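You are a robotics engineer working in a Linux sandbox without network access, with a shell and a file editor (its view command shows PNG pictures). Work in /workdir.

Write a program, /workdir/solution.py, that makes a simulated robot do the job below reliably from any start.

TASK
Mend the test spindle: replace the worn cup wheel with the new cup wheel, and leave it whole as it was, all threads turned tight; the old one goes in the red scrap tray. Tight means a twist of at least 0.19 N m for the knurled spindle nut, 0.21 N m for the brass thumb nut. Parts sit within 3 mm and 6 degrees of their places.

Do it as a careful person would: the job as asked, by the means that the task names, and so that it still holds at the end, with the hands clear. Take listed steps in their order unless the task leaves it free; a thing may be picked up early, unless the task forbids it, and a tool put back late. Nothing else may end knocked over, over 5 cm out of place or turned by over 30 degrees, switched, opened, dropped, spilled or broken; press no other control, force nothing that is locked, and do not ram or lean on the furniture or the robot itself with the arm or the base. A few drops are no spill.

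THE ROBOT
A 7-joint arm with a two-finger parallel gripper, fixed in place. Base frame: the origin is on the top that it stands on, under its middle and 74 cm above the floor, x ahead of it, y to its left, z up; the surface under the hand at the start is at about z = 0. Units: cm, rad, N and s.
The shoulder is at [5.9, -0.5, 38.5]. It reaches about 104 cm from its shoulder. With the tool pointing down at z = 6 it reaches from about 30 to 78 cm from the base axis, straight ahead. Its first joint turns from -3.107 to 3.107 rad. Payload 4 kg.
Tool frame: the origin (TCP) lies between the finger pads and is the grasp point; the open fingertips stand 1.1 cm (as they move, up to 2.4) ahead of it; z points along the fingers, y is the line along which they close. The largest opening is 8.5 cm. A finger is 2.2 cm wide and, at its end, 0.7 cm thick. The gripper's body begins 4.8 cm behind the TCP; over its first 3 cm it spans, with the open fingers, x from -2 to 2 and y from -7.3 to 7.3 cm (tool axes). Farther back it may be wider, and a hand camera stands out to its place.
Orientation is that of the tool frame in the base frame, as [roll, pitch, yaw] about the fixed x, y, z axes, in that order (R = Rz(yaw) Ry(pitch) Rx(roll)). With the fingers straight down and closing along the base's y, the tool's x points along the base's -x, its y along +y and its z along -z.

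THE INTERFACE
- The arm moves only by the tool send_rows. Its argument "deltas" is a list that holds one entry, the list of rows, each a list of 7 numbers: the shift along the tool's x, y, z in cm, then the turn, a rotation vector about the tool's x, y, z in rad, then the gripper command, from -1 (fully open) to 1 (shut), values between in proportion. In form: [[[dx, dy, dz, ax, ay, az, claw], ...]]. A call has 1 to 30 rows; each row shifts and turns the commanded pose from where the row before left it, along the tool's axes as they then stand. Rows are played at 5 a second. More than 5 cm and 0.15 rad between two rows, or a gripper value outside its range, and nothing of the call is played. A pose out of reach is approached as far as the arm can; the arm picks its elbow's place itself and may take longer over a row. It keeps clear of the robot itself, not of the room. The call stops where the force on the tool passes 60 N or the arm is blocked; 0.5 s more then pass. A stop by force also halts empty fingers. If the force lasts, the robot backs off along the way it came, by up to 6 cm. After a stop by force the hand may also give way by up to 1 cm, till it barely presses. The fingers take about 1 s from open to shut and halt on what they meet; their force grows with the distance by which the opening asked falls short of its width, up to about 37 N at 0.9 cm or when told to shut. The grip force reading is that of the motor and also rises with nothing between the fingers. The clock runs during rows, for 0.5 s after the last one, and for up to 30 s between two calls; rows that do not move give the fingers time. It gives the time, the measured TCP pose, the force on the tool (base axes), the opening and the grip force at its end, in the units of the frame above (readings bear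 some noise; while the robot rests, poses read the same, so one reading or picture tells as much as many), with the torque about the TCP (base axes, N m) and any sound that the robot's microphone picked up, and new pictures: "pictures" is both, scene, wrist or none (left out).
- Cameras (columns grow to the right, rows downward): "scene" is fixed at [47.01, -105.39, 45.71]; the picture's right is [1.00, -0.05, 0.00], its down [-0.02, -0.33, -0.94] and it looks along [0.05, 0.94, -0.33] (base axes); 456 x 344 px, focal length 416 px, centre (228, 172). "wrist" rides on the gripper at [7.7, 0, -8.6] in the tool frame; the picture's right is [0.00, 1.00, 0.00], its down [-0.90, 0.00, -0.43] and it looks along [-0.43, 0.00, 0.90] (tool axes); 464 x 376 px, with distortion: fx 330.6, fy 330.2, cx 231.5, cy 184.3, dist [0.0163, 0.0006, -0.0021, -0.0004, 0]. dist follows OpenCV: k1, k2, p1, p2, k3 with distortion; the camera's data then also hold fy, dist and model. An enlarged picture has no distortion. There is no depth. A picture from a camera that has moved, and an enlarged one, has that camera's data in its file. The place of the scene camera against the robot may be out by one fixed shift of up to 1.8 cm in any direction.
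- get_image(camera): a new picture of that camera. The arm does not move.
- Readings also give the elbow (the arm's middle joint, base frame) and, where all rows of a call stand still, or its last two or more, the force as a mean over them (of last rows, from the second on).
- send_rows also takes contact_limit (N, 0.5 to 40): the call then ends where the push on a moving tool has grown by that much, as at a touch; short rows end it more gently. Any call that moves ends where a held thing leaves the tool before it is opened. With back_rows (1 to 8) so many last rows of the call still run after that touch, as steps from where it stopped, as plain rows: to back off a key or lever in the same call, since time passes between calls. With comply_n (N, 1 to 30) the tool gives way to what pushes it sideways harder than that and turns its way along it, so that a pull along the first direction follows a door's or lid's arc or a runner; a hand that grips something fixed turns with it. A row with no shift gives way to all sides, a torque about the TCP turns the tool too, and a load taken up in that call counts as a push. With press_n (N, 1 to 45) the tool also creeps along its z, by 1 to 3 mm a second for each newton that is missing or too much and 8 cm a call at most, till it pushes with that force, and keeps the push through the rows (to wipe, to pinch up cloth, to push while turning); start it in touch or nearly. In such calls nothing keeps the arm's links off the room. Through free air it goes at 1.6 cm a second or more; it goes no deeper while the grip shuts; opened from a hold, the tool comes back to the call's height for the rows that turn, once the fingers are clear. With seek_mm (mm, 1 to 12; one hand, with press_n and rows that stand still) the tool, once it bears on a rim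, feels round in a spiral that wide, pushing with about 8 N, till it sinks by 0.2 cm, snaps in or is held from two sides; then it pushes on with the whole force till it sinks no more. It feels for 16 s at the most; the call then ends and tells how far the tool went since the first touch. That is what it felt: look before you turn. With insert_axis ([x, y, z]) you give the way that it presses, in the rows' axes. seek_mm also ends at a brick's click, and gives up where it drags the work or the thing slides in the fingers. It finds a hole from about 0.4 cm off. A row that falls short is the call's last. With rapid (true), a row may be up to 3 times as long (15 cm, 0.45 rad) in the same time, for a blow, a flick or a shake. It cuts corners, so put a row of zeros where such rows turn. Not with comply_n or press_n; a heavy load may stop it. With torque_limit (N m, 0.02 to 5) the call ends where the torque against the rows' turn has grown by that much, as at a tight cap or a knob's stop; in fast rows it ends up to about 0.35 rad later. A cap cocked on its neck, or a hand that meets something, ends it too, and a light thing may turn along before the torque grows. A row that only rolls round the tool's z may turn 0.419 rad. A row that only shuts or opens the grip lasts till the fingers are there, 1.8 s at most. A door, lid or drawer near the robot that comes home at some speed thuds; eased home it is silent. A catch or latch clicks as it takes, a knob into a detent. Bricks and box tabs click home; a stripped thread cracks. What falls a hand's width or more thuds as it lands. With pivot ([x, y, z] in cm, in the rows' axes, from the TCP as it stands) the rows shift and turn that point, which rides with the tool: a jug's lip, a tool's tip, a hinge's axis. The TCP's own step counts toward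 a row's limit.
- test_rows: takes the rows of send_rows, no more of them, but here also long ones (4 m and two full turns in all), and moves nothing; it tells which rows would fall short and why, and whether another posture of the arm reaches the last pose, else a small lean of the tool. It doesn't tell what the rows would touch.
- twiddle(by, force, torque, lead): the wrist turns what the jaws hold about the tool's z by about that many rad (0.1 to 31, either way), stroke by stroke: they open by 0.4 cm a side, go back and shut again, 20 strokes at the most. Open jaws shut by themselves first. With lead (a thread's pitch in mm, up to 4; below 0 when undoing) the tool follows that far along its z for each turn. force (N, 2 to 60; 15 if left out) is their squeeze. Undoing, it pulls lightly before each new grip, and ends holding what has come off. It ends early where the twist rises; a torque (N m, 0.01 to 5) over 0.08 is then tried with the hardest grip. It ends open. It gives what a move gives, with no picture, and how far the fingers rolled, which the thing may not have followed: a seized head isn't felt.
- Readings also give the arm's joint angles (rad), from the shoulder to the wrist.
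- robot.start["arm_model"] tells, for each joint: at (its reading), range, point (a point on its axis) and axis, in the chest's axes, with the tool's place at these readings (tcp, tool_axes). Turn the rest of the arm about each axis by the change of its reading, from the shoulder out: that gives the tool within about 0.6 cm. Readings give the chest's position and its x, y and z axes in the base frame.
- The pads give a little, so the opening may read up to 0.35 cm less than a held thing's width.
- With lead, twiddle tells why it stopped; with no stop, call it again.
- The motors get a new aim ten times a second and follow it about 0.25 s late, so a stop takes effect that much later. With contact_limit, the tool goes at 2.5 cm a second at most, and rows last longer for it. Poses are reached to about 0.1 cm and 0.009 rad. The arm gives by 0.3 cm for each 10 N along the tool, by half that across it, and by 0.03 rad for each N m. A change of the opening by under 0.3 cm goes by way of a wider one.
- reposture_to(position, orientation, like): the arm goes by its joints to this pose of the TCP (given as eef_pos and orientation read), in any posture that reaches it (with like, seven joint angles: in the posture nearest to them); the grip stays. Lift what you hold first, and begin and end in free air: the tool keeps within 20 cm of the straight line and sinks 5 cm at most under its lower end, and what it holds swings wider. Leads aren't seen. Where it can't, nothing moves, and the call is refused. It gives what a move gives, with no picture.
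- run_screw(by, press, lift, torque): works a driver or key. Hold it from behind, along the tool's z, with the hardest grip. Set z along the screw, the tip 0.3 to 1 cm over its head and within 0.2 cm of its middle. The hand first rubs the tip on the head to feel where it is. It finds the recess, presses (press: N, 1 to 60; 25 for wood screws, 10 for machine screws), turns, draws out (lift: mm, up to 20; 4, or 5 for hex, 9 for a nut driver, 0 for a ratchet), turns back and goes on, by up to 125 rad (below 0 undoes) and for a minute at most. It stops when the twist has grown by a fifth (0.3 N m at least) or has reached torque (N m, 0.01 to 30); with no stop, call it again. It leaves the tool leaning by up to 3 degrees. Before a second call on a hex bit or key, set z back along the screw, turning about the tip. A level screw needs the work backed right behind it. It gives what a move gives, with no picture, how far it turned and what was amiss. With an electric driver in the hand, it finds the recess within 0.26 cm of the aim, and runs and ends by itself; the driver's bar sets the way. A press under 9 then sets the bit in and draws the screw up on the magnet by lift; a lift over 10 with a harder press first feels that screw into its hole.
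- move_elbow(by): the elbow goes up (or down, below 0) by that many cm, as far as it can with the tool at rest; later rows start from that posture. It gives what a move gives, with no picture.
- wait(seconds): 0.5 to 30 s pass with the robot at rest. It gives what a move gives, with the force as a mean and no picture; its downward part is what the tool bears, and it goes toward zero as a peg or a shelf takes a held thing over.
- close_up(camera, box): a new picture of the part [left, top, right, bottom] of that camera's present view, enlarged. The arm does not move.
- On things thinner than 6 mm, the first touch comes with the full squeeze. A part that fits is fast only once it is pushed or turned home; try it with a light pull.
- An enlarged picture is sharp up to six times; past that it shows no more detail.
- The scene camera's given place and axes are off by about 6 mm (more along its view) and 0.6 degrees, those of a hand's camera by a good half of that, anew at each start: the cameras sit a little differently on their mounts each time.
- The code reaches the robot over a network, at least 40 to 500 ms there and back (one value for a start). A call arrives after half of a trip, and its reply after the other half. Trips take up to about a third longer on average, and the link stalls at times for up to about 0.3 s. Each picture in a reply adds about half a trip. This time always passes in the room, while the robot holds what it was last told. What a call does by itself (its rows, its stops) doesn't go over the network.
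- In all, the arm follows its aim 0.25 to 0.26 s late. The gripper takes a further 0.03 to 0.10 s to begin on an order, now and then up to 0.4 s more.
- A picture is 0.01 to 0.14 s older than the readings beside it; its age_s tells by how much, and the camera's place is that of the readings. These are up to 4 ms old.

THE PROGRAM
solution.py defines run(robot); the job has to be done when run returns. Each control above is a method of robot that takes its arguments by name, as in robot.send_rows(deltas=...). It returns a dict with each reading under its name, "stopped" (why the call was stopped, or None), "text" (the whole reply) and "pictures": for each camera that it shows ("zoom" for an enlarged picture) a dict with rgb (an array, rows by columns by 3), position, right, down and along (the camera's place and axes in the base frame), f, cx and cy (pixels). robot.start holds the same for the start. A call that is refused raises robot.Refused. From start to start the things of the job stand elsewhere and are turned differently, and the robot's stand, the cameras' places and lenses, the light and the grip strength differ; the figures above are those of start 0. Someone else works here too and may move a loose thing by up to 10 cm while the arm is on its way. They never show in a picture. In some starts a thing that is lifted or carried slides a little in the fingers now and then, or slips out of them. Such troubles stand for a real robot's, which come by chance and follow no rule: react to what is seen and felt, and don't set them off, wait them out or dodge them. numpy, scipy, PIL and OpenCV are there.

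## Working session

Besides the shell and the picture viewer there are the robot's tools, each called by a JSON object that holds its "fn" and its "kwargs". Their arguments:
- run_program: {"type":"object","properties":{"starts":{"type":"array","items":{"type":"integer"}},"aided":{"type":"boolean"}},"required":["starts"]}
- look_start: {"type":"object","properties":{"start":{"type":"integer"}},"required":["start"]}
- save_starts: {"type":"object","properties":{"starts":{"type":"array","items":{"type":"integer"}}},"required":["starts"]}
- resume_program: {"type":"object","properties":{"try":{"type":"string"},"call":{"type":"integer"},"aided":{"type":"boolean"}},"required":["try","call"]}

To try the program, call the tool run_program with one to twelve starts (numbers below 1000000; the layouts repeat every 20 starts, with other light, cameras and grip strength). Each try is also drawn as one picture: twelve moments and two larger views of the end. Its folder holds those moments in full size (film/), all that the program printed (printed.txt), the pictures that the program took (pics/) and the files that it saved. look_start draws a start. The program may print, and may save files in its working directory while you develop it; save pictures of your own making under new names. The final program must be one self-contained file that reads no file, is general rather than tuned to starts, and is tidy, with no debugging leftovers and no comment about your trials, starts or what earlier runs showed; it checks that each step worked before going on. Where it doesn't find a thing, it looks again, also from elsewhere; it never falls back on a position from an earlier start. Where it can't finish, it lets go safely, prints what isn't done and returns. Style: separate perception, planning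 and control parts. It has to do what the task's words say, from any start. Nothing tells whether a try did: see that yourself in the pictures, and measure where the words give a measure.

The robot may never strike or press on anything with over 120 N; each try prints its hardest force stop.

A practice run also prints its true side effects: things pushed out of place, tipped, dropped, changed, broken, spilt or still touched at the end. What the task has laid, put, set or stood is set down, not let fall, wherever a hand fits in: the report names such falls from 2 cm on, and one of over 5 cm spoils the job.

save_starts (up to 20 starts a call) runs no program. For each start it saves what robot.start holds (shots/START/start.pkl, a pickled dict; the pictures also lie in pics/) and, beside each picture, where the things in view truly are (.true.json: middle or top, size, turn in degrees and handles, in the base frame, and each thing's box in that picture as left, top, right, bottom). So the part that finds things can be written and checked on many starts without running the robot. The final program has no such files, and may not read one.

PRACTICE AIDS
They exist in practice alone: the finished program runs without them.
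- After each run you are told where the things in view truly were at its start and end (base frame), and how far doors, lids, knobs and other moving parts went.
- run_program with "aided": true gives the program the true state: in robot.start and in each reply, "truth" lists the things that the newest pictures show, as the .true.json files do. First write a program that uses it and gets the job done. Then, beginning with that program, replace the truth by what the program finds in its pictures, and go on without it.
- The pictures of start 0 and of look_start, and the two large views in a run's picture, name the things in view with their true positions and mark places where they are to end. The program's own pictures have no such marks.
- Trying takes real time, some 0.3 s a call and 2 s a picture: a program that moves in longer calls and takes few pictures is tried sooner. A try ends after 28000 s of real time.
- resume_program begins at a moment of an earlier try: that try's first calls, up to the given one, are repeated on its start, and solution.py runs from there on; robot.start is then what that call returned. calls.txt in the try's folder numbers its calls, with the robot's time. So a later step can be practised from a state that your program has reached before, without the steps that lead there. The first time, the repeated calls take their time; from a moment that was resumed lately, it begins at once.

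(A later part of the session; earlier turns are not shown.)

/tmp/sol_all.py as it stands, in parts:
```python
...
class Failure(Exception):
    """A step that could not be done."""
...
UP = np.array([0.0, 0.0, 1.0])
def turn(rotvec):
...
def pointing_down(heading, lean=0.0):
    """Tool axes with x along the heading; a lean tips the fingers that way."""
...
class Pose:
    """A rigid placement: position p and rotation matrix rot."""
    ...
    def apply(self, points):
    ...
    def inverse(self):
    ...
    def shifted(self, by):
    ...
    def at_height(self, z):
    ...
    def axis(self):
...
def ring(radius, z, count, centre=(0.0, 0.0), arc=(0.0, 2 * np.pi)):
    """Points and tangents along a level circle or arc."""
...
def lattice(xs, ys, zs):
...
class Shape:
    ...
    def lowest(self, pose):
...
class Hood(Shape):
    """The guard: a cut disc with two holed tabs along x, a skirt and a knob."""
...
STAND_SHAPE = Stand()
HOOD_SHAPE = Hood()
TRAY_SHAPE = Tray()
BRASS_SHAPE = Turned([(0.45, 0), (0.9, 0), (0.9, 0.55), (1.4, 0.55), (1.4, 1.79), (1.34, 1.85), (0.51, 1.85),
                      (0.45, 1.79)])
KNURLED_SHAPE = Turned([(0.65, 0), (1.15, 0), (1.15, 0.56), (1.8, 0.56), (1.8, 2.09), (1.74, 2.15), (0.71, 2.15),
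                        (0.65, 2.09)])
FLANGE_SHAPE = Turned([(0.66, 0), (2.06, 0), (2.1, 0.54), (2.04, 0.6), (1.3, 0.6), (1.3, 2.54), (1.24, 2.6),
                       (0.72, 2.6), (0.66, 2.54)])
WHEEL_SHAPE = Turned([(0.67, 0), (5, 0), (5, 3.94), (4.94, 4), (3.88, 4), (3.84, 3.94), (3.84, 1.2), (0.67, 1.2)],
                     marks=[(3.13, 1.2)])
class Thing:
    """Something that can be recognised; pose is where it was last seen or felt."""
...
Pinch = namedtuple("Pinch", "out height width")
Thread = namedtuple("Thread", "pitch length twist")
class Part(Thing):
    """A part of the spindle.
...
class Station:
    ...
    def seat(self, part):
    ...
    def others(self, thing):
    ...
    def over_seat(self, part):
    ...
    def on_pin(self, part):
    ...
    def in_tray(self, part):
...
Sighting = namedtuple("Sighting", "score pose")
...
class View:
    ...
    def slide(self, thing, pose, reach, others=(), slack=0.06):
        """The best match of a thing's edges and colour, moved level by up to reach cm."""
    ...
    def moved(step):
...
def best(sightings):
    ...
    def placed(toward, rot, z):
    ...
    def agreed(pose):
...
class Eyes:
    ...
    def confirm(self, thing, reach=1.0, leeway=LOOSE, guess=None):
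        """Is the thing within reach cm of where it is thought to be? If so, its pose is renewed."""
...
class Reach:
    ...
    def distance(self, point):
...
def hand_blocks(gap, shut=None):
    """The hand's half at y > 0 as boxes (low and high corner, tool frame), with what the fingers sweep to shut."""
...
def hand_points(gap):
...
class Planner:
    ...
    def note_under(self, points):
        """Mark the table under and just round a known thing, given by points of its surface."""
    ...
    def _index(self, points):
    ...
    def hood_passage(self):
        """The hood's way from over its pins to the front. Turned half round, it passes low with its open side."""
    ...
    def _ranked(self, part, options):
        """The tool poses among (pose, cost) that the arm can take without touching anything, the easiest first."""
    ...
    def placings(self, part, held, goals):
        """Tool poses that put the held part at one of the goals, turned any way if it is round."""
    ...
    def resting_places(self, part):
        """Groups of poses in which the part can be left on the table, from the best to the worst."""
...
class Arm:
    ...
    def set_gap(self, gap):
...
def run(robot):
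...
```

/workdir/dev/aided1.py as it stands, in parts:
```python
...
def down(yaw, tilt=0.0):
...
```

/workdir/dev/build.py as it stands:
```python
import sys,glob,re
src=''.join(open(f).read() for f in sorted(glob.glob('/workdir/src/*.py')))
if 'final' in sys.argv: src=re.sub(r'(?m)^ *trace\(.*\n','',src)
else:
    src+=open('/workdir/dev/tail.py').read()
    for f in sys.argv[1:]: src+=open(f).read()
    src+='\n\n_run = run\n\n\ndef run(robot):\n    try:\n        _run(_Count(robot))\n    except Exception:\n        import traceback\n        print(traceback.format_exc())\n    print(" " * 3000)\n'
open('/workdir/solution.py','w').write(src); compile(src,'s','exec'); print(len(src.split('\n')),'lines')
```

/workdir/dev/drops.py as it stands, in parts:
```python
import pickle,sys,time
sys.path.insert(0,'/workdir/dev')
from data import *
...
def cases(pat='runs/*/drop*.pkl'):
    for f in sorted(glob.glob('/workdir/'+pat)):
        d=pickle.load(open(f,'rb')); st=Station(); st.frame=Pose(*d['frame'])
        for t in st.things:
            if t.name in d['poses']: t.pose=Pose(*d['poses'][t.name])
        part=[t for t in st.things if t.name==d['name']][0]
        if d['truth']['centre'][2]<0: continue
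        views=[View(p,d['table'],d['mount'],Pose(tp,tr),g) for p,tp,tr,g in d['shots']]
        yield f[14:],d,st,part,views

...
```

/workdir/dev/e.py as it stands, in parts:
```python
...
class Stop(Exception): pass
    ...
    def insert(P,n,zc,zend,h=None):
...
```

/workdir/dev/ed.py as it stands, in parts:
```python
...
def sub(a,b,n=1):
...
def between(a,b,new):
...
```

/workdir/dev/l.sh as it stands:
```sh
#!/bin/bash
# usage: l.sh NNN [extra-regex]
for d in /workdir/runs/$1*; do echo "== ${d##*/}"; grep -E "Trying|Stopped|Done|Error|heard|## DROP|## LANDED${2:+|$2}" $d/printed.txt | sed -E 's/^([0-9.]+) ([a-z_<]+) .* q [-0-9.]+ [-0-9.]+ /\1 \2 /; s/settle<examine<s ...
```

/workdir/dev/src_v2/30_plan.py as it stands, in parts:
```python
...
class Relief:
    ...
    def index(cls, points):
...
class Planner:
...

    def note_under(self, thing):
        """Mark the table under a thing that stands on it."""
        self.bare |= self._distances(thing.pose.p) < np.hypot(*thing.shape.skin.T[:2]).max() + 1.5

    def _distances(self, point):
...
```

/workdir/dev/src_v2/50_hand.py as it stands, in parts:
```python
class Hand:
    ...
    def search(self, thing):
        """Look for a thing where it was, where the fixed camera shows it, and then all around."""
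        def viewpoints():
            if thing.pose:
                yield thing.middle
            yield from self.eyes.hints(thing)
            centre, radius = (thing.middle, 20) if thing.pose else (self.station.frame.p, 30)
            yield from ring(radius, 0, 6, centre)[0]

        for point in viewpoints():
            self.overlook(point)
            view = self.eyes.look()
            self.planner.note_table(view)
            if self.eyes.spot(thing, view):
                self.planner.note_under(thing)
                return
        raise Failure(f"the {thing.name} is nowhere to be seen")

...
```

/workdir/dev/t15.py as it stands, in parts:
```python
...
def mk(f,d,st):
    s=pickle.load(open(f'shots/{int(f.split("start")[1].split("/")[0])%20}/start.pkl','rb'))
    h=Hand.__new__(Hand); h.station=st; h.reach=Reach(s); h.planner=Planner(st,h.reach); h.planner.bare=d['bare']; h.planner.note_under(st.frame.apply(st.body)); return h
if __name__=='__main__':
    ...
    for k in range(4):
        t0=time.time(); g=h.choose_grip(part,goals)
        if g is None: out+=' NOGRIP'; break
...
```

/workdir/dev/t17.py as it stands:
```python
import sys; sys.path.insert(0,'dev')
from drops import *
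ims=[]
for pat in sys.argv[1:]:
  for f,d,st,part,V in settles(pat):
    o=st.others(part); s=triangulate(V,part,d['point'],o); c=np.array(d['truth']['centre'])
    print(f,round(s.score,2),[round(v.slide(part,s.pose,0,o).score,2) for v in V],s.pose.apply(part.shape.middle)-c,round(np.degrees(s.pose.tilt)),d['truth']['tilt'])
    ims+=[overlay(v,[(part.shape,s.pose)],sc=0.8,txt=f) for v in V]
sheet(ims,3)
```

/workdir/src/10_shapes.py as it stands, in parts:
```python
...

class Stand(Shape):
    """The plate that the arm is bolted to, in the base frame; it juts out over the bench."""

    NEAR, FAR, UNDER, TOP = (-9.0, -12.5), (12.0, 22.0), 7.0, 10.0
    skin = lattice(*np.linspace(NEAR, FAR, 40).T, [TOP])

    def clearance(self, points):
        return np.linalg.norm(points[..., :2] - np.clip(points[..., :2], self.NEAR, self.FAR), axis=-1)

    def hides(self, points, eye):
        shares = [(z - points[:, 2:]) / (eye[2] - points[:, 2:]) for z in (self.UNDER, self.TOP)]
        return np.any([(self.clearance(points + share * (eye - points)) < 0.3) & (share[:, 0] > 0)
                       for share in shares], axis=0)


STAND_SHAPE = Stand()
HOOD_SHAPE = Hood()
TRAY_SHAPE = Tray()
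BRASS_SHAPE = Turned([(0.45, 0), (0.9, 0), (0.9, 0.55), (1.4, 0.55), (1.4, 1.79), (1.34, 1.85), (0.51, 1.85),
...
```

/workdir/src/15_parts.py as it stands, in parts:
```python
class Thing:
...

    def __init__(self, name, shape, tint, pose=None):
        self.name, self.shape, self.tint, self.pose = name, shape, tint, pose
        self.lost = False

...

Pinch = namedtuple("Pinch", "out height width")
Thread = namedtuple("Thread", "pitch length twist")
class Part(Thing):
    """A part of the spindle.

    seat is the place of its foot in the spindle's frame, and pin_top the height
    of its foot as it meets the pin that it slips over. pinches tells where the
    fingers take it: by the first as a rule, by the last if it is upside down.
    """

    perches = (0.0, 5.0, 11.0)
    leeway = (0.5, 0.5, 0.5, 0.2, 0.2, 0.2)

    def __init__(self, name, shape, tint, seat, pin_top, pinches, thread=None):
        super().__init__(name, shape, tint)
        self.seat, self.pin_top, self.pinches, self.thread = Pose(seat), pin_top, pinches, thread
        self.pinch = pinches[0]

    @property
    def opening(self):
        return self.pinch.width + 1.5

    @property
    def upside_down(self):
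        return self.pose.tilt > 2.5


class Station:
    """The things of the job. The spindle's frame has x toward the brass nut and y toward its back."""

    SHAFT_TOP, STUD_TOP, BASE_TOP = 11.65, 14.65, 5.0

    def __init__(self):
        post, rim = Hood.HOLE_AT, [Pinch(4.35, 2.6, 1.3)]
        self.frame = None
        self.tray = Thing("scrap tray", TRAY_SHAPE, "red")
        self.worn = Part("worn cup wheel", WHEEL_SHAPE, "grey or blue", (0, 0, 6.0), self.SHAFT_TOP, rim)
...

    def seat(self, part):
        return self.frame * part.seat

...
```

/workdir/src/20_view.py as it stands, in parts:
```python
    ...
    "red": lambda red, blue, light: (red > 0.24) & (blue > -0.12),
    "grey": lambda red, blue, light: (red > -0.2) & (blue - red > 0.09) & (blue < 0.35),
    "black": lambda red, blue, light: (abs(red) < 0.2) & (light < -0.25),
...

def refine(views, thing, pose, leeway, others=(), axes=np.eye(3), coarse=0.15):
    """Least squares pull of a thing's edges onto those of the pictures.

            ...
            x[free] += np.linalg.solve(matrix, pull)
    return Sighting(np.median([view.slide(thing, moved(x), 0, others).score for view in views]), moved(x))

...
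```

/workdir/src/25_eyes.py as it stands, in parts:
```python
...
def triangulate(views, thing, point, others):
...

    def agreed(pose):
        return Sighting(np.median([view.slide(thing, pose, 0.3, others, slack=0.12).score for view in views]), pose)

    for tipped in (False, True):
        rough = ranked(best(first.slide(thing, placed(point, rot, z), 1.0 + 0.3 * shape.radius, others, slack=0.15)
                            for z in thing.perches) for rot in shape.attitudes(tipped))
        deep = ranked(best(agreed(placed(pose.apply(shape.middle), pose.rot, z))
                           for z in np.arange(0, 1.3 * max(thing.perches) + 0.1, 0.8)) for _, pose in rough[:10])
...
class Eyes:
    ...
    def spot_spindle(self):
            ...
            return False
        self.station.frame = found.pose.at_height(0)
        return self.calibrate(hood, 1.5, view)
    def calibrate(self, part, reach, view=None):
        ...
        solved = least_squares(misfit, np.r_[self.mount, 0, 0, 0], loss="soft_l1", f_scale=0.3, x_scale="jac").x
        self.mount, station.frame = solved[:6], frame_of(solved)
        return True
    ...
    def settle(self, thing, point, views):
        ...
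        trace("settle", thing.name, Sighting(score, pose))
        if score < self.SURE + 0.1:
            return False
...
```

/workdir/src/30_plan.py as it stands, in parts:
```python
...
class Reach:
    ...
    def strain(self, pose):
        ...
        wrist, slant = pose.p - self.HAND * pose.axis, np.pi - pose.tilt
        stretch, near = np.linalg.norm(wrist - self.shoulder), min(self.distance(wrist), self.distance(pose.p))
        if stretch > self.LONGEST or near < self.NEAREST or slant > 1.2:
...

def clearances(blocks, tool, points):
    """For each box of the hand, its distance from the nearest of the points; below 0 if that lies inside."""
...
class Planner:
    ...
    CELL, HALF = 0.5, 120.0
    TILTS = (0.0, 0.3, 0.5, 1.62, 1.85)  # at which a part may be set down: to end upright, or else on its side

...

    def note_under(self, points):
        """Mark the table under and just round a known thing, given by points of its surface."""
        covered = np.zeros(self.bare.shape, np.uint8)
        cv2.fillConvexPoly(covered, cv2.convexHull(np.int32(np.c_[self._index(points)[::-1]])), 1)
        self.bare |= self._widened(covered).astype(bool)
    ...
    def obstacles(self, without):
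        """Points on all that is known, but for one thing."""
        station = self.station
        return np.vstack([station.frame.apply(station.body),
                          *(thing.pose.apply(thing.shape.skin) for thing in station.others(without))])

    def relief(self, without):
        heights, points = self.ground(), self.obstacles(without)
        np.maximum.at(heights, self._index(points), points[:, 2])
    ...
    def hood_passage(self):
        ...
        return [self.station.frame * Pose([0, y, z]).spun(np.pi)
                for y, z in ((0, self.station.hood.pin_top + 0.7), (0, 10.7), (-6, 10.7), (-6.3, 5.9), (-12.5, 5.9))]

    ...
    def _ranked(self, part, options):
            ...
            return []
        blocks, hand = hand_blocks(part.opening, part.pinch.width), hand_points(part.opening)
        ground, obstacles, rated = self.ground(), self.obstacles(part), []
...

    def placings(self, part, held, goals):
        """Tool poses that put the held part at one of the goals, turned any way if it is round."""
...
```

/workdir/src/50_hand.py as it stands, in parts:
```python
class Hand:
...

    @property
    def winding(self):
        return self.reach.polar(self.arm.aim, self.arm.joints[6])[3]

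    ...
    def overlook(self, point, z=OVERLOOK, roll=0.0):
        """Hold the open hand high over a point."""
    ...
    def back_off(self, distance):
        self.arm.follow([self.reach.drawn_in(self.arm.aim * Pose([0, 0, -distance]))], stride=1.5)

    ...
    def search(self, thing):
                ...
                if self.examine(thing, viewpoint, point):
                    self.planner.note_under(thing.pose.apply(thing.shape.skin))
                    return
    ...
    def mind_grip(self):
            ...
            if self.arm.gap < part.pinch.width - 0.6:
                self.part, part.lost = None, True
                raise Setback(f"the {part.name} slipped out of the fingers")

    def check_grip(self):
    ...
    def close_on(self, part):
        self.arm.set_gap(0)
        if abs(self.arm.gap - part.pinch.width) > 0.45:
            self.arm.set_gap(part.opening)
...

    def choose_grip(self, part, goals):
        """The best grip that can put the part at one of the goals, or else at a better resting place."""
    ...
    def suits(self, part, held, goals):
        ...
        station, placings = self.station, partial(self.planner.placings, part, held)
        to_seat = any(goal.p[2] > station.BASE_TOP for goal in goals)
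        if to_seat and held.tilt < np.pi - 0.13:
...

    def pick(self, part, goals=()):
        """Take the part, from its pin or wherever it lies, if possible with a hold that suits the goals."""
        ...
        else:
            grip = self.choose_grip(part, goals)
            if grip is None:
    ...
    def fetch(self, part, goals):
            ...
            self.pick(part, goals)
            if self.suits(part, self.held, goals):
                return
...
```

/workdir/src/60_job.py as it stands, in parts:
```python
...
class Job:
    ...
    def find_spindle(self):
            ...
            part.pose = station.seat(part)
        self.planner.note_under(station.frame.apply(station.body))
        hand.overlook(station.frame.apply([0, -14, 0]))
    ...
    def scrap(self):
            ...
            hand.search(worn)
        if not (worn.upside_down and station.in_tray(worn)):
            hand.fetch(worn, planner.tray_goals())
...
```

```bash
cd /workdir; cat > /tmp/e8.py <<'E'
import sys; sys.path.insert(0,'/workdir/dev')
from ed import *
sub('''class Stand(Shape):''','''class Fixture(Shape):
    """The spindle's body: a block on a foot plate, with the shaft between two posts."""

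    SHAFT_TOP, STUD_TOP, TOP = 11.65, 14.65, 5.0
    radius, height = 12.0, TOP

    def __init__(self):
        pins = [ring(radius, z, 8, centre=(x, 0))[0] for radius, x, top in
                ((0.6, 0, self.SHAFT_TOP), (0.9, -Hood.HOLE_AT, self.STUD_TOP), (0.9, Hood.HOLE_AT, self.STUD_TOP))
                for z in np.linspace(self.TOP, top, 12)]
        self.skin = np.vstack([lattice(np.linspace(-10, 10, 26), np.linspace(-6.5, 6.5, 17), [self.TOP]), *pins,
                               lattice(np.linspace(-12.5, 12.5, 28), np.linspace(-7.3, 7.3, 17), [0.8]),
                               ring(2.0, self.TOP + 1, 16)[0]])

    def contains(self, points):
        return (abs(points) < [9.9, 6.4, self.TOP - 0.3]).all(axis=-1)


class Stand(Shape):''')
sub('''STAND_SHAPE = Stand()
''','''STAND_SHAPE = Stand()
FIXTURE_SHAPE = Fixture()
''')
sub('''    SHAFT_TOP, STUD_TOP, BASE_TOP = 11.65, 14.65, 5.0

''','')
between('        post, rim = Hood','    def seat(self','''        shaft, stud, rim = Fixture.SHAFT_TOP, Fixture.STUD_TOP, [Pinch(4.35, 2.6, 1.36, (0, 0.8))]
        self.fixture = Thing("spindle", FIXTURE_SHAPE)
        self.tray = Thing("scrap tray", TRAY_SHAPE, "red")
        self.worn = Part("worn cup wheel", WHEEL_SHAPE, "grey or blue", (0, 0, 6.0), shaft, rim)
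        self.new = Part("new cup wheel", WHEEL_SHAPE, "grey or blue", (0, 0, 6.0), shaft, rim)
        self.flange = Part("wheel flange", FLANGE_SHAPE, "grey", (0, 0, 7.2), shaft,
                           [Pinch(0, 1.8, 2.6, (0, 1.6)), Pinch(0, 0.3, 4.2, (1.2, 4))])
        self.knurled = Part("knurled spindle nut", KNURLED_SHAPE, "black", (0, 0, 9.8), shaft,
                            [Pinch(0, 1.4, 3.55, (0, 4))], Thread(0.175, 1.1, 0.19))
        self.hood = Part("wheel hood", HOOD_SHAPE, "yellow", (0, 0, 5.3), stud - Hood.TOP + Hood.PLATE,
                         [Pinch(0, 9.0, 2.4, (0, 1.15))])
        self.brass = Part("brass thumb nut", BRASS_SHAPE, "yellow or glaring", (Hood.HOLE_AT, 0, 13.0), stud,
                          [Pinch(0, 1.3, 2.78, (0, 4))], Thread(0.125, 0.8, 0.21))
        self.things = [Thing("robot's stand", STAND_SHAPE, pose=Pose(np.zeros(3))), self.fixture, self.tray,
                       self.worn, self.new, self.flange, self.knurled, self.hood, self.brass]

    @property
    def frame(self):
        return self.fixture.pose

''')
sub('def __init__(self, name, shape, tint, pose=None):','def __init__(self, name, shape, tint=None, pose=None):')
sub('"Pinch", "out height width"','"Pinch", "out height width leans"')
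sub('''pinches tells where the
    fingers take it: by the first as a rule, by the last if it is upside down.''','''pinches tells where the
    fingers can take it, and how far from its axis they may lean there.''')
between('''
    @property
    def upside_down''','\n\nclass Station','')
sub('if not (worn.upside_down and station.in_tray(worn)):','if not (worn.pose.tilt > 3 and station.in_tray(worn)):')
sub('self.station.frame = found.pose.at_height(0)','self.station.fixture.pose = found.pose.at_height(0)')
sub('self.mount, station.frame = solved','self.mount, station.fixture.pose = solved')
between('''        station = self.station
        return np.vstack([station.frame.apply(station.body)''','    def relief','''        return np.vstack([thing.pose.apply(thing.shape.skin) for thing in self.station.others(without)])

''')
sub('''    def note_under(self, points):
        """Mark the table under and just round a known thing, given by points of its surface."""
        covered = np.zeros(self.bare.shape, np.uint8)
''','''    def note_under(self, thing):
        """Mark the table under and just round a known thing."""
        covered, points = np.zeros(self.bare.shape, np.uint8), thing.pose.apply(thing.shape.skin)
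''')
sub('note_under(station.frame.apply(station.body))','note_under(station.fixture)')
sub('note_under(thing.pose.apply(thing.shape.skin))','note_under(thing)')
sub('station.BASE_TOP','Fixture.TOP')
sub('''def refine(views''','''def agreement(views, thing, pose, others, reach=0.0, slack=0.06):
    """The mean match of a placed thing in those of the pictures that should show it."""
    scores = [view.slide(thing, pose, reach, others, slack).score for view in views]
    return Sighting(sum(scores) / max(np.count_nonzero(scores), min(len(views), 2)), pose)


def refine(views''')
sub('    return Sighting(np.median([view.slide(thing, moved(x), 0, others).score for view in views]), moved(x))','    return agreement(views, thing, moved(x), others)')
between('    def agreed(pose):','    for tipped in (False, True):','')
sub('best(agreed(placed(pose.apply(shape.middle), pose.rot, z))','best(agreement(views, thing, placed(pose.apply(shape.middle), pose.rot, z), others, 0.3, 0.12)')
sub('score < self.SURE + 0.1','score < self.SURE + 0.06')
sub('(blue - red > 0.09) & (blue < 0.35)','(blue - red > 0.06) & (blue < 0.35)')
# planning
sub('min(self.distance(wrist), self.distance(pose.p))','min(self.distance(wrist), self.distance(pose.p) + 7)')
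sub('(0.0, 0.3, 0.5, 1.62, 1.85)  # at which a part may be set down: to end upright, or else on its side','(0.0, 0.3, 0.5, 1.62, 1.9, 3.14)  # for setting a part down: to end upright, on its side, or upside down')
between('        blocks, hand = hand_blocks(part.opening, part','    def placings','''        blocks, hand = hand_blocks(part.opening, min(part.pinch.width, 1.7)), hand_points(part.opening)
        ground, obstacles, rated = self.ground(), self.obstacles(part), []
        for pose, cost in options:
            points = pose.apply(hand)
            sunk = (ground[self._index(points)] - points[:, 2]).max()
            clear = clearances(blocks, pose, obstacles)
            if points[:, 2].min() > -0.1 and sunk < 2.7 and clear.min() > -0.3:
                crowding = 0.7 * np.maximum(np.linspace(1.5, 4.5, len(clear)) - clear, 0).sum()
                blind = 6 * (clearances(LINE_OF_SIGHT, pose, obstacles).min() < 0)
                rated.append((cost + crowding + blind + max(sunk, 0), np.maximum(0.25 - clear, 0).sum(), pose))
        least = min((grazing for _, grazing, _ in rated), default=0)
        return [pose for _, grazing, pose in sorted(rated, key=lambda entry: entry[0] + 20 * entry[1])
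                if grazing < least + 0.4]

    def grips(self, part):
        """Tool poses that pinch the part, one for each kind of hold; a square one comes before a slanted one."""
        pose, pinch, holds, options = part.pose, part.pinch, {}, []
        if not part.shape.repeat:
            pose = Pose(pose.p, turn(UP * np.arctan2(pose.axis[1], pose.axis[0])) @ turn([0, pose.tilt, 0]))
        floor, tips = part.shape.lowest(pose), lattice([-1.1, 1.1], np.array([-0.5, 0.5]) * part.opening, [2.4])
        most = 0 if self.station.on_pin(part) else pinch.leans[1]
        leans = [lean for lean in np.arange(-20, 20) * np.pi / 20 if pinch.leans[0] <= abs(lean) <= most]
        for spin, out, lean in lattice(np.arange(24) * np.pi / 12, np.unique([-pinch.out, pinch.out]), leans):
            grip = Pose(UP * pinch.height, pointing_down(spin, lean)) * Pose([0, out, -self.PAD])
            tool = pose * grip.shifted(UP * max(pinch.height - 0.9 - grip.apply(tips)[:, 2].min(), 0))
            lack = max(floor + 0.25 - tool.apply(tips)[:, 2].min(), 0)
            if lack < 1.3:
                tool = tool.shifted(UP * lack)
                askew = bool(part.shape.repeat) and abs(np.cos(spin)) > 0.1
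                failures = sum(np.linalg.norm(tool.apply(tips) - other.apply(tips)) < 3 for other in self.failed_grips)
                options.append((tool, 6 * askew + 8 * (lean != 0) + 4 * lack + 10 * failures))
                holds[tool] = (out, lean, spin * part.shape.repeat)
        firsts = {}
        for tool in self._ranked(part, options):
            firsts.setdefault(holds[tool], tool)
        return list(firsts.values())

    def choose_grip(self, part, goals):
        """The best grip that can put the part at one of the goals, or else at the best resting place, or None."""
        choices = []
        for part.pinch in part.pinches:
            choices += [(part.pinch, grip) for grip in self.grips(part)]
        for group in chain([goals], self.resting_places(part)):
            for part.pinch, grip in choices:
                if self.suits(part, grip.inverse() * part.pose, group):
                    return grip
        return None

    def suits(self, part, held, goals):
        """Can this hold put the part at one of the goals? On the spindle, it has to be square and free to turn."""
        to_seat = any(goal.p[2] > Fixture.TOP for goal in goals)
        if not goals or to_seat and held.tilt < np.pi - 0.13:
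            return False
        if part is self.station.hood and (to_seat or self.station.over_seat(part)):
            if not all(self.placings(part, held, [place]) for place in self.hood_passage()):
                return False
        return bool(self.placings(part, held, goals))

''')
sub('''def clearances(blocks''','''LINE_OF_SIGHT = np.array([((4, 0, -7.6), (8, 1, -4.5)), ((2.5, 0, -4.5), (5.5, 1, -1.5))])


def clearances(blocks''')
s=open('/workdir/src/50_hand.py').read(); i=s.index('    def choose_grip'); j=s.index('    def pick('); open('/workdir/src/50_hand.py','w').write(s[:i]+s[j:])
sub('grip = self.choose_grip(part, goals)','grip = self.planner.choose_grip(part, goals)')
sub('if self.suits(part, self.held, goals):','if self.planner.suits(part, self.held, goals):')
sub('(-6, 10.7), (-6.3, 5.9)','(-6.8, 10.7), (-7, 5.9)')
# control
sub('''                self.part, part.lost = None, True
''','''                self.part, part.lost = None, True
                self.arm.set_gap(part.opening)
''')
sub('Pose([0, 0, -distance]))], stride=1.5)','Pose([0, 0, -distance]))], 1.5, contact_limit=15)')
sub('if abs(self.arm.gap - part.pinch.width) > 0.45:','if not -0.45 < self.arm.gap - part.pinch.width < 0.19:')
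between('''        station = self.station
        self.hand.overlook(station.frame.p, 26)''','\n\ndef run(robot)','''        station = self.station
        self.hand.overlook(station.frame.p)
        for part in (station.hood, station.brass):
            if not self.eyes.confirm(part, 0.5):
                raise Failure(f"the {part.name} does not seem to be on its seat")
''')
E
python /tmp/e8.py; python dev/build.py dev/x_drop.py; sed -i 's/note_under(st.frame.apply(st.body))/note_under(st.fixture)/; s/h.choose_grip/h.planner.choose_grip/; s/h.suits/h.planner.suits/' dev/t15.py; sed -i 's/st.frame=Pose/st.fixture.pose=Pose/' dev/drops.py; python dev/t15.py | grep -v settle | cut -c1-250
```

```text
1750 lines
start10/drop3 knurled True tilt 178 | grip slant 1.07 cam +0.9 roll -0.8 (1s) put slant 0.43 roll 1.5 tilt 1.62 at [  9. -27.] | grip slant 0.73 cam -0.4 roll -1.4 (0s) put slant 1.10 roll -1.1 tilt 0.00 at [  9. -27.] | grip slant 0.00 cam +0.0 roll
start11/drop1 brass t True tilt 0 | grip slant 0.63 cam +0.6 roll -1.0 (0s) put slant 0.63 roll -0.9 tilt 0.00 at [18. -4.] | grip slant 0.00 cam -0.0 roll 2.1 (0s) FIT
start12/drop1 brass t True tilt 178 | grip slant 0.45 cam -0.4 roll -1.7 (1s) put slant 1.05 roll 1.1 tilt 1.62 at [19. -2.] | grip slant 0.52 cam -0.5 roll 1.1 (0s) put slant 1.10 roll 1.3 tilt 0.00 at [19. -2.] | grip slant 0.00 cam +0.0 roll -0.5 
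start12/drop4 wheel f True tilt 0 | grip slant 0.00 cam +0.0 roll -0.2 (0s) FIT
start12/drop5 wheel f True tilt 0 | grip slant 0.00 cam -0.0 roll -0.7 (0s) FIT
start12/drop6 worn cu True tilt 8 | grip slant 0.14 cam -0.1 roll -1.1 (0s) FIT
start2/drop1 brass t True tilt 0 | grip slant 0.79 cam +0.7 roll -1.0 (0s) put slant 0.79 roll -1.0 tilt 0.00 at [19. -3.] | grip slant 0.00 cam +0.0 roll 1.9 (0s) FIT
start3/drop4 wheel f True tilt 0 | grip slant 0.00 cam +0.0 roll 1.3 (0s) FIT
start4/drop1 brass t True tilt 0 | grip slant 0.47 cam +0.5 roll 2.1 (0s) put slant 0.47 roll -1.1 tilt 0.00 at [22. -5.] | grip slant 0.00 cam +0.0 roll -0.5 (0s) FIT
start4/drop3 knurled True tilt 92 | grip slant 0.71 cam +0.4 roll 0.8 (0s) put slant 0.80 roll 1.5 tilt 0.30 at [ 15. -14.] | grip slant 0.00 cam +0.0 roll 0.2 (0s) FIT
start7/drop1 brass t True tilt 179 | grip slant 0.47 cam -0.4 roll 1.1 (1s) put slant 1.05 roll -2.0 tilt 1.62 at [18. -3.] | grip slant 0.58 cam -0.5 roll -1.9 (0s) put slant 1.10 roll -1.6 tilt 0.00 at [ 18. -10.] | grip slant 0.00 cam +0.0 roll -0
start8/drop3 knurled True tilt 0 | grip slant 0.00 cam +0.0 roll -1.3 (0s) FIT
```

{"fn": "run_program", "kwargs": {"starts": [1,5,7,9,11,15,17,18], "aided": true}}

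```text
start 1: the program ran to its end; ended at 1372 s after 579 calls; force stops 0; side effects: none; picture: runs/022_start1/film.png
truly, at the start (base frame, cm): new cup wheel middle [73.6, -25.6, 2.0], turned 79.0 degrees; wheel flange middle [48.0, -23.1, 8.5], turned 180.0 degrees; wheel hood middle [48.0, -24.6, 10.5], turned 180.0 degrees; knurled spindle nut middle [48.0, -23.1, 10.9], turned 180.0 degrees; brass thumb nut middle [39.8, -23.1, 13.9], turned 180.0 degrees; worn cup wheel middle [48.0, -23.1, 8.0], turned 180.0 degrees; scrap top [12.0, -24.6, 0.4], turned 180.0 degrees
truly, at the end (base frame, cm): new cup wheel middle [48.0, -23.2, 8.0], turned 140.0 degrees; wheel flange middle [48.0, -23.1, 8.5], turned 47.0 degrees; wheel hood middle [48.0, -24.6, 10.5], turned -180.0 degrees; knurled spindle nut middle [48.0, -23.1, 10.9], turned 53.0 degrees; brass thumb nut middle [39.8, -23.1, 13.9], turned -113.0 degrees; worn cup wheel middle [12.0, -24.7, 2.4], turned 139.0 degrees; spindle leaflet middle [53.5, -49.3, 13.3], turned 176.0 degrees

start 5: the program ran to its end; ended at 398 s after 167 calls; force stops 0; side effects: none; picture: runs/022_start5/film.png
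truly, at the start (base frame, cm): new cup wheel middle [73.4, -34.2, 2.0], turned 53.0 degrees; wheel hood middle [53.0, -24.6, 10.5], turned 180.0 degrees; brass thumb nut middle [44.8, -23.1, 13.9], turned 180.0 degrees; worn cup wheel middle [53.0, -23.1, 8.0], turned 180.0 degrees; scrap top [17.0, -24.6, 0.4], turned 180.0 degrees; spindle leaflet middle [42.9, -58.1, 13.3], turned 172.0 degrees; red scrap tray middle [17.0, -24.6, 1.5], turned 180.0 degrees
truly, at the end (base frame, cm): new cup wheel middle [73.4, -34.2, 2.0], turned 53.0 degrees; wheel flange middle [53.0, -23.1, 8.5], turned 180.0 degrees; wheel hood middle [53.0, -24.6, 10.4], turned -180.0 degrees; knurled spindle nut middle [53.0, -23.1, 10.9], turned 180.0 degrees; brass thumb nut middle [46.5, -45.9, 1.4], turned -50.0 degrees; worn cup wheel middle [53.0, -23.1, 8.0], turned 180.0 degrees; scrap top [17.0, -24.6, 0.4], turned 180.0 degrees; welded test plate middle [27.0, -2.1, 0.7], turned -176.0 degrees

start 7: the program ran to its end; ended at 1488 s after 577 calls; force stops 0; side effects: none; picture: runs/022_start7/film.png
truly, at the start (base frame, cm): new cup wheel middle [72.0, 24.8, 2.0], turned -37.0 degrees; wheel flange middle [48.0, 26.9, 8.5], turned 180.0 degrees; wheel hood middle [48.0, 25.4, 10.5], turned 180.0 degrees; knurled spindle nut middle [48.0, 26.9, 10.9], turned 180.0 degrees; brass thumb nut middle [39.8, 26.9, 13.9], turned 180.0 degrees; worn cup wheel middle [48.0, 26.9, 8.0], turned 180.0 degrees; scrap top [12.0, 25.4, 0.4], turned 180.0 degrees; welded test plate middle [22.0, 47.9, 0.7], turned -176.0 degrees; red scrap tray middle [12.0, 25.4, 1.5], turned 180.0 degrees; spindle leaflet middle [39.8, -0.7, 13.3], turned -168.0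 degrees
truly, at the end (base frame, cm): new cup wheel middle [48.1, 26.9, 8.0], turned 8.0 degrees; wheel flange middle [48.0, 27.0, 8.5], turned -172.0 degrees; wheel hood middle [47.9, 25.4, 10.5], turned 180.0 degrees; knurled spindle nut middle [48.0, 26.9, 10.9], turned 5.0 degrees; brass thumb nut middle [39.8, 26.9, 13.9], turned -92.0 degrees; worn cup wheel middle [14.2, 27.3, 2.4], turned -163.0 degrees; scrap top [12.0, 25.4, 0.4], turned 180.0 degrees; spindle leaflet middle [39.8, -0.7, 13.3], turned -168.0 degrees

start 9: the program ran to its end; ended at 751 s after 274 calls; force stops 0; side effects: none; picture: runs/022_start9/film.png
truly, at the start (base frame, cm): new cup wheel middle [71.3, -18.1, 2.0], turned -100.0 degrees; wheel flange middle [48.0, -23.1, 8.5], turned 180.0 degrees; wheel hood middle [48.0, -24.6, 10.5], turned 180.0 degrees; knurled spindle nut middle [48.0, -23.1, 10.9], turned 180.0 degrees; brass thumb nut middle [39.8, -23.1, 13.9], turned 180.0 degrees; worn cup wheel middle [48.0, -23.1, 8.0], turned 180.0 degrees; scrap top [12.0, -24.6, 0.4], turned 180.0 degrees; welded test plate middle [22.0, -2.1, 0.7], turned -176.0 degrees
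truly, at the end (base frame, cm): new cup wheel middle [71.3, -18.1, 2.0], turned -100.0 degrees; wheel flange middle [45.7, -13.7, 1.6], turned 84.0 degrees; wheel hood middle [61.9, -2.5, 5.2], turned 0.0 degrees; knurled spindle nut middle [50.1, -10.2, 1.1], turned 169.0 degrees; brass thumb nut middle [43.0, -9.9, 0.9], turned -153.0 degrees; worn cup wheel middle [48.0, -23.1, 8.0], turned 180.0 degrees; scrap top [12.0, -24.6, 0.4], turned 180.0 degrees; spindle leaflet middle [47.5, -55.9, 13.3], turned -173.0 degrees

start 11: the program ran to its end; ended at 1224 s after 534 calls; force stops 0; side effects: none; picture: runs/022_start11/film.png
truly, at the start (base frame, cm): new cup wheel middle [81.4, 18.4, 2.0], turned 81.0 degrees; wheel flange middle [53.0, 21.9, 8.5], turned 180.0 degrees; wheel hood middle [53.0, 20.4, 10.5], turned 180.0 degrees; knurled spindle nut middle [53.0, 21.9, 10.9], turned 180.0 degrees; brass thumb nut middle [44.8, 21.9, 13.9], turned 180.0 degrees; worn cup wheel middle [53.0, 21.9, 8.0], turned 180.0 degrees; scrap top [17.0, 20.4, 0.4], turned 180.0 degrees
truly, at the end (base frame, cm): new cup wheel middle [53.0, 21.9, 8.0], turned -159.0 degrees; wheel flange middle [53.0, 21.9, 8.5], turned -20.0 degrees; wheel hood middle [53.0, 20.5, 10.5], turned 180.0 degrees; knurled spindle nut middle [53.0, 21.9, 10.9], turned -151.0 degrees; brass thumb nut middle [44.8, 21.9, 13.9], turned 50.0 degrees; worn cup wheel middle [19.2, 20.2, 2.4], turned -31.0 degrees; scrap top [17.0, 20.4, 0.4], turned 180.0 degrees; spindle leaflet middle [48.9, -10.7, 13.3], turned -179.0 degrees

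start 15: the program ran to its end; ended at 1060 s after 474 calls; force stops 0; side effects: none; picture: runs/022_start15/film.png
truly, at the start (base frame, cm): new cup wheel middle [74.4, 20.3, 2.0], turned -51.0 degrees; wheel flange middle [48.0, 26.9, 8.5], turned 180.0 degrees; wheel hood middle [48.0, 25.4, 10.5], turned 180.0 degrees; knurled spindle nut middle [48.0, 26.9, 10.9], turned 180.0 degrees; brass thumb nut middle [39.8, 26.9, 13.9], turned 180.0 degrees; worn cup wheel middle [48.0, 26.9, 8.0], turned 180.0 degrees; scrap top [12.0, 25.4, 0.4], turned 180.0 degrees; spindle leaflet middle [39.0, -1.3, 13.3], turned 175.0 degrees
truly, at the end (base frame, cm): new cup wheel middle [48.0, 27.0, 8.0], turned -155.0 degrees; wheel flange middle [48.0, 26.9, 8.5], turned 163.0 degrees; wheel hood middle [48.0, 25.5, 10.5], turned 180.0 degrees; knurled spindle nut middle [48.0, 26.9, 10.9], turned 130.0 degrees; brass thumb nut middle [39.8, 26.9, 13.9], turned -96.0 degrees; worn cup wheel middle [14.3, 27.6, 2.4], turned -42.0 degrees; scrap top [12.0, 25.4, 0.4], turned 180.0 degrees; spindle leaflet middle [39.0, -1.3, 13.3], turned 175.0 degrees

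start 17: the program ran to its end; ended at 1116 s after 473 calls; force stops 0; side effects: none; picture: runs/022_start17/film.png
truly, at the start (base frame, cm): new cup wheel middle [13.6, 28.1, 2.0], turned 34.0 degrees; wheel flange middle [39.0, -6.3, 8.5], turned -45.0 degrees; wheel hood middle [40.0, -5.2, 10.5], turned -45.0 degrees; knurled spindle nut middle [39.0, -6.3, 10.9], turned -45.0 degrees; brass thumb nut middle [44.8, -12.1, 13.9], turned -45.0 degrees; worn cup wheel middle [39.0, -6.3, 8.0], turned -45.0 degrees; scrap top [65.5, -30.7, 0.4], turned -45.0 degrees; welded test plate middle [42.5, -39.5, 0.7], turned -41.0 degrees; red scrap tray middle [65.5, -30.7, 1.5], turned -45.0 degrees
truly, at the end (base frame, cm): new cup wheel middle [38.9, -6.3, 8.0], turned 7.0 degrees; wheel flange middle [38.9, -6.3, 8.5], turned 77.0 degrees; wheel hood middle [40.0, -5.3, 10.5], turned -45.0 degrees; knurled spindle nut middle [39.0, -6.3, 10.9], turned -113.0 degrees; brass thumb nut middle [44.8, -12.1, 13.9], turned -163.0 degrees; worn cup wheel middle [65.6, -30.8, 2.4], turned -1.0 degrees; spindle leaflet middle [63.5, 9.9, 13.3], turned -60.0 degrees

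start 18: the program ran to its end; ended at 1337 s after 556 calls; force stops 0; side effects: none; picture: runs/022_start18/film.png
truly, at the start (base frame, cm): new cup wheel middle [31.3, 20.4, 2.0], turned 80.0 degrees; wheel flange middle [46.0, -13.4, 8.5], turned -45.0 degrees; wheel hood middle [47.1, -12.3, 10.5], turned -45.0 degrees; knurled spindle nut middle [46.0, -13.4, 10.9], turned -45.0 degrees; brass thumb nut middle [51.8, -19.2, 13.9], turned -45.0 degrees; worn cup wheel middle [46.0, -13.4, 8.0], turned -45.0 degrees; scrap top [72.5, -37.8, 0.4], turned -45.0 degrees; spindle leaflet middle [68.5, 6.3, 13.3], turned -52.0 degrees; welded test plate middle [49.6, -46.6, 0.7], turned -41.0 degrees
truly, at the end (base frame, cm): new cup wheel middle [46.0, -13.5, 8.0], turned -72.0 degrees; wheel flange middle [46.0, -13.4, 8.5], turned 155.0 degrees; wheel hood middle [47.0, -12.3, 10.5], turned -45.0 degrees; knurled spindle nut middle [46.0, -13.4, 10.9], turned 155.0 degrees; brass thumb nut middle [51.8, -19.2, 13.9], turned -163.0 degrees; worn cup wheel middle [72.5, -38.0, 2.4], turned -155.0 degrees; spindle leaflet middle [68.5, 6.3, 13.3], turned -52.0 degrees
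```

```bash
cd /workdir; dev/l.sh 022 "(carry|travel).*stopped|out of reach" | grep -v "slipped out\|heard\|NO, off [1-9][0-9]"
```

```text
== 022_start1
## DROP brass thumb nut local [ 5.7 -8. 10.8] call 91
## LANDED 3 brass thumb nut [ 5.5 -17.4 0.9] tilt 180 err [-0.1 -0.1 0. ] 179
## LANDED 4 brass thumb nut [ 4.5 -17.2 1.4] tilt 90 err [-0.1 -0.1 -0. ] 90
## DROP knurled spindle nut local [ -1.1 -11.9 5. ] call 205
## LANDED 5 knurled spindle nut [ -1.1 -11.9 1.1] tilt 0 err [-0.1 -0.1 -0. ] 0
## DROP worn cup wheel local [19. 6.7 10.4] call 262
## LANDED 6 worn cup wheel [20.9 3.1 2. ] tilt 0 err [-0.1 -0.1 0. ] 0
## DROP new cup wheel local [-0.1 0. 13.4] call 308
Trying again: the new cup wheel does not lie in the fingers as it should.
## LANDED 7 new cup wheel [-22. -7.2 2. ] tilt 0 err [-0.1 -0.1 0. ] 0
1210.0 roll<regrip<screw_on<fit out of reach, approached as far as the arm can: row 4 (row 4: joint 6, 7 at its end (1 is at the shoulder); short by 0
1226.5 roll<regrip<screw_on<fit out of reach, approached as far as the arm can: row 11 (row 11: joint 6, 7 at its end (1 is at the shoulder); short by
1242.1 roll<regrip<screw_on<fit out of reach, approached as far as the arm can: row 11 (row 11: joint 6, 7 at its end (1 is at the shoulder); short by
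1258.2 roll<regrip<screw_on<fit out of reach, approached as far as the arm can: row 11 (row 11: joint 6, 7 at its end (1 is at the shoulder); short by
1272.8 roll<regrip<screw_on<fit out of reach, approached as far as the arm can: row 11 (row 11: joint 6, 7 at its end (1 is at the shoulder); short by
1287.7 roll<regrip<screw_on<fit out of reach, approached as far as the arm can: row 11 (row 11: joint 7 at its end (1 is at the shoulder); short by 0.
1302.8 roll<regrip<screw_on<fit out of reach, approached as far as the arm can: row 11 (row 11: joint 6, 7 at its end (1 is at the shoulder); short by
1317.7 roll<regrip<screw_on<fit out of reach, approached as far as the arm can: row 11 (row 11: joint 6, 7 at its end (1 is at the shoulder); short by
1332.8 roll<regrip<screw_on<fit out of reach, approached as far as the arm can: row 11 (row 11: joint 7 at its end (1 is at the shoulder); short by 0.
1347.9 roll<regrip<screw_on<fit out of reach, approached as far as the arm can: row 11 (row 11: joint 7 at its end (1 is at the shoulder); short by 0.
Done
== 022_start11
## DROP knurled spindle nut local [ 3.5 -4.3 15. ] call 172
## LANDED 3 knurled spindle nut [ 10. -18.7 1.1] tilt 180 err [-0. -0. 0.] 179
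## LANDED 4 knurled spindle nut [ 12.3 -19.6 1.8] tilt 90 err [-0.1 0.1 -0. ] 91
## DROP wheel flange local [ 6.4 -6.1 11.4] call 219
## LANDED 5 wheel flange [ 6.5 -6.2 6.3] tilt 0 err [ 0. -0. -0.1] 0
Trying again: the knurled spindle nut does not lie in the fingers as it should.
## LANDED 6 knurled spindle nut [ 12.7 -19.7 1.1] tilt 0 err [-0. 0. -0.] 0
Done
== 022_start15
Trying again: the brass thumb nut is not where it was seen.
## LANDED 3 brass thumb nut [15.4 5.6 0.9] tilt 0 err [-0.1 0. 0. ] 0
Done
== 022_start17
## DROP knurled spindle nut local [ 4.9 -4.8 15.7] call 181
## LANDED 3 knurled spindle nut [ 5. -4.8 6.1] tilt 0 err [-0. 0. 0.1] 0
Done
== 022_start18
## DROP brass thumb nut local [15.8 0. 8.9] call 93
## LANDED 3 brass thumb nut [15.9 -0.1 0.9] tilt 0 err [-0. 0. 0.] 0
## DROP worn cup wheel local [ 5.1 0.9 16.3] call 229
548.0 move<carry<_drop_carry stopped in row 3 touch
Trying again: a move ended early (stopped in row 3 touch
563.7 move<carry<_drop_carry stopped in row 18 touch
578.4 move<carry<_drop_carry stopped in row 16 touch
580.1 probe<carry<_drop_carry stopped in row 4: the held thing left the tool; the commanded pose is now the measured one
## LANDED 4 worn cup wheel [ 15.3 -27. 2. ] tilt 0 err [-0.1 0. 0. ] 0
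Trying again: the worn cup wheel is not where it was seen.
## LANDED 5 worn cup wheel [ 14.6 -22.3 2. ] tilt 0 err [-0.1 -0. 0. ] 0
## DROP new cup wheel local [-11.1 9.7 17. ] call 298
## LANDED 6 new cup wheel [-12.2 15.7 2. ] tilt 0 err [-0. -0. -0.] 0
Trying again: the wheel flange does not lie in the fingers as it should.
## DROP wheel flange local [ 1.3 -11.4 5. ] call 342
## LANDED 7 wheel flange [ 1.3 -11.4 1.3] tilt 0 err [-0.1 -0. -0. ] 0
Done
== 022_start5
## DROP brass thumb nut local [ 9.4 0.3 16.3] call 91
## LANDED 10 brass thumb nut [ 6.5 22.8 1.4] tilt 90 err [14.4 22.9 10.5] 102
Trying again: the fingers met something on their way to the brass thumb nut.
Stopped: the fingers cannot get at the brass thumb nut.
== 022_start7
## DROP knurled spindle nut local [ 0. -0. 13.1] call 186
## LANDED 3 knurled spindle nut [ 0. 0. 11.9] tilt 0 err [0. 0. 0.1] 0
## DROP wheel flange local [ 5.6 -13.2 9.3] call 233
## LANDED 4 wheel flange [ 5.5 -13.2 9. ] tilt 0 err [-0. -0. -0.2] 0
Trying again: the worn cup wheel does not lie in the tray.
Trying again: the fingers met something on their way to the worn cup wheel.
## DROP new cup wheel local [-17.9 1.1 13.9] call 324
## LANDED 5 new cup wheel [-16.3 -0.6 2.5] tilt 5 err [ 0. -0. -0.] 5
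Done
== 022_start9
## DROP knurled spindle nut local [-1.6 -8. 11.6] call 174
## LANDED 5 knurled spindle nut [ 1.2 -12. 1.8] tilt 90 err [-0. -0. -0.] 90
## LANDED 6 knurled spindle nut [ -2.1 -12.9 1.1] tilt 0 err [-0.1 -0. -0. ] 0
## DROP wheel flange local [ -0.1 -12.6 7.5] call 235
## LANDED 9 wheel flange [ 2.3 -9.4 1.6] tilt 111 NO, off 9
## LANDED 10 wheel flange [ 2.3 -9.4 1.6] tilt 111 err [ -5.2 -39.1 12.3] 91
Stopped: the fingers cannot get at the wheel flange.
```

```bash
cd /workdir; awk '/^[0-9]/{for(i=1;i<=NF;i++) if($i=="q" && int($1/60)!=p){p=int($1/60); printf "%s:%s ",int($1),$(i+1)}}' runs/022_start1/printed.txt; echo; for s in 1 11 18; do grep -B3 "does not lie in the f" runs/022_start$s/printed.txt | sed -E 's/ +/ /g' | cut -c1-150; done; grep -B7 -A1 "does not lie in the tray" runs/022_start7/printed.txt | grep confirm; grep -B4 "met something" runs/022_start7/printed.txt | cut -c1-150;  python dev/t17.py 022_start5/settle10.pkl 022_start9/settle10.pkl; grep "settle\|LANDED" runs/022_start9/printed.txt | sed -E 's/ +/ /g; s/settle<[a-z<_]*//' | cut -c1-110 | tail -16
```

```text
68:-0.04 120:0.956 183:0.983 245:-0.6 301:-0.014 361:0.367 420:-0.867 480:-0.73 543:-0.501 600:-0.449 660:-0.157 721:-0.646 782:-0.572 840:-0.375 900:-0.738 960:-0.906 1020:-0.878 1083:0.255 1148:-0.756 1200:-1.25 1261:-2.021 1320:-2.018 
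## DROP new cup wheel local [-0.1 0. 13.4] call 308
727.8 move<carry<_drop_carry [47.85, -27.36, 17.31] [3.141, 0.0, -0.017] F [-0.16, 1.24, -0.26] M -0.03 gap 1.32 q -0.71 0.031
 #310 confirm confirm<check_grip<slip_on<fit new cup wheel 0.38 [ 48.87 -23.75 13.23] tilt 3.6 head 104.7
Trying again: the new cup wheel does not lie in the fingers as it should.
773.8 probe<reach_for<pick [41.33, 40.98, 3.34] [-2.876, 0.152, -0.248] F [-0.2, 0.2, 0.7] M -0.01 gap 5.0 q -0.489 -1.271
775.3 set_gap<close_on<pick<fetch [41.34, 40.91, 3.33] [-2.876, 0.152, -0.248] F [-0.26, -0.21, -0.08] M 0.0 gap 3.54 q -0.489 -1.271
 #327 confirm confirm<check_grip<take_hold<pick<fetch<fit knurled spindle nut 0.42 [39.35 42.04 1.71] tilt 90.6 head -107.0
Trying again: the knurled spindle nut does not lie in the fingers as it should.
847.7 probe<reach_for<pick [39.08, -22.4, 3.41] [3.134, -0.008, -2.451] F [-0.3, 0.3, 0.2] M -0.02 gap 4.07 q 0.113 -1.559
849.2 set_gap<close_on<pick<fetch [39.05, -22.37, 3.39] [3.134, -0.008, -2.451] F [-0.1, -0.08, -0.01] M 0.0 gap 2.47 q 0.112 -1.559
 #339 confirm confirm<check_grip<take_hold<pick<fetch<fit wheel flange 0.52 [ 38.93 -22.47 0.12] tilt 0.7 head -154.3
Trying again: the wheel flange does not lie in the fingers as it should.
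  #277 confirm confirm<locate<set_down<scrap worn cup wheel 0.91 [14.61 27.77  0.42] tilt 0.4 head -45.1
  #280 confirm confirm<locate<scrap scrap tray 0.94 [12.04 25.   -0.58] tilt 4.2 head 0.1
758.8 set_gap<reach_for<pick<fetch [18.16, 30.46, 9.06] [-3.138, 0.001, 2.206] F [0.02, 0.05, -0.04] M 0.02 gap 2.91 q -0.51 -0.028
  #287 confirm confirm<reach_for<pick<fetch<scrap worn cup wheel 0.91 [14.61 27.74  0.41] tilt 0.4 head -45.1
761.2 move<reach_for<pick [18.15, 30.36, 7.54] [-3.138, 0.001, 2.206] F [-0.06, 0.27, -0.73] M -0.03 gap 2.91 q -0.438 -0.094
763.4 probe<reach_for<pick [18.17, 30.36, 5.35] [-3.138, 0.003, 2.206] F [-0.8, -1.3, 1.3] M -0.01 gap 2.91 q -0.323 -0.202 stopped in row 6: the forc
Trying again: the fingers met something on their way to the worn cup wheel.
022_start5/settle10.pkl 0.74 [0.66, 0.81, 0.0] [14.35  22.939 10.539] 102 90
022_start9/settle10.pkl 0.73 [0.78, 0.0, 0.69] [ -5.163 -39.106  12.336] 91 111
 #185 settle  knurled spindle nut 0.44 [ 9.27 -13.63 6.74] tilt 83.0 head -0.1
## LANDED 3 knurled spindle nut [ 1.2 -12. 1.8] tilt 90 NO, off 43
 #192 settle  knurled spindle nut 0.5 [ 6.06 -15.54 1.87] tilt 76.2 head -0.2
## LANDED 4 knurled spindle nut [ 1.2 -12. 1.8] tilt 90 NO, off 27
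 #199 settle  knurled spindle nut 0.82 [ 46.48 -12.15 1.78] tilt 90.2 head -15.1
## LANDED 5 knurled spindle nut [ 1.2 -12. 1.8] tilt 90 err [-0. -0. -0.] 90
 #223 settle  knurled spindle nut 0.96 [ 49.99 -10.2 -0.01] tilt 2.2 head 0.0
## LANDED 6 knurled spindle nut [ -2.1 -12.9 1.1] tilt 0 err [-0.1 -0. -0. ] 0
 #246 settle  wheel flange 0.43 [ -0.02 -10.75 2.35] tilt 87.9 head 179.6
## LANDED 7 wheel flange [ 2.3 -9.4 1.6] tilt 111 NO, off 46
 #253 settle  wheel flange 0.26 [15.84 14.93 9.92] tilt 31.3 head 89.2
## LANDED 8 wheel flange [ 2.3 -9.4 1.6] tilt 111 NO, off 37
 #260 settle  wheel flange 0.42 [ 45.48 -22.73 7.32] tilt 98.4 head 95.0
## LANDED 9 wheel flange [ 2.3 -9.4 1.6] tilt 111 NO, off 9
 #272 settle  wheel flange 0.73 [ 40.34 -51.52 13.97] tilt 91.4 head -171.3
## LANDED 10 wheel flange [ 2.3 -9.4 1.6] tilt 111 err [ -5.2 -39.1 12.3] 91
```

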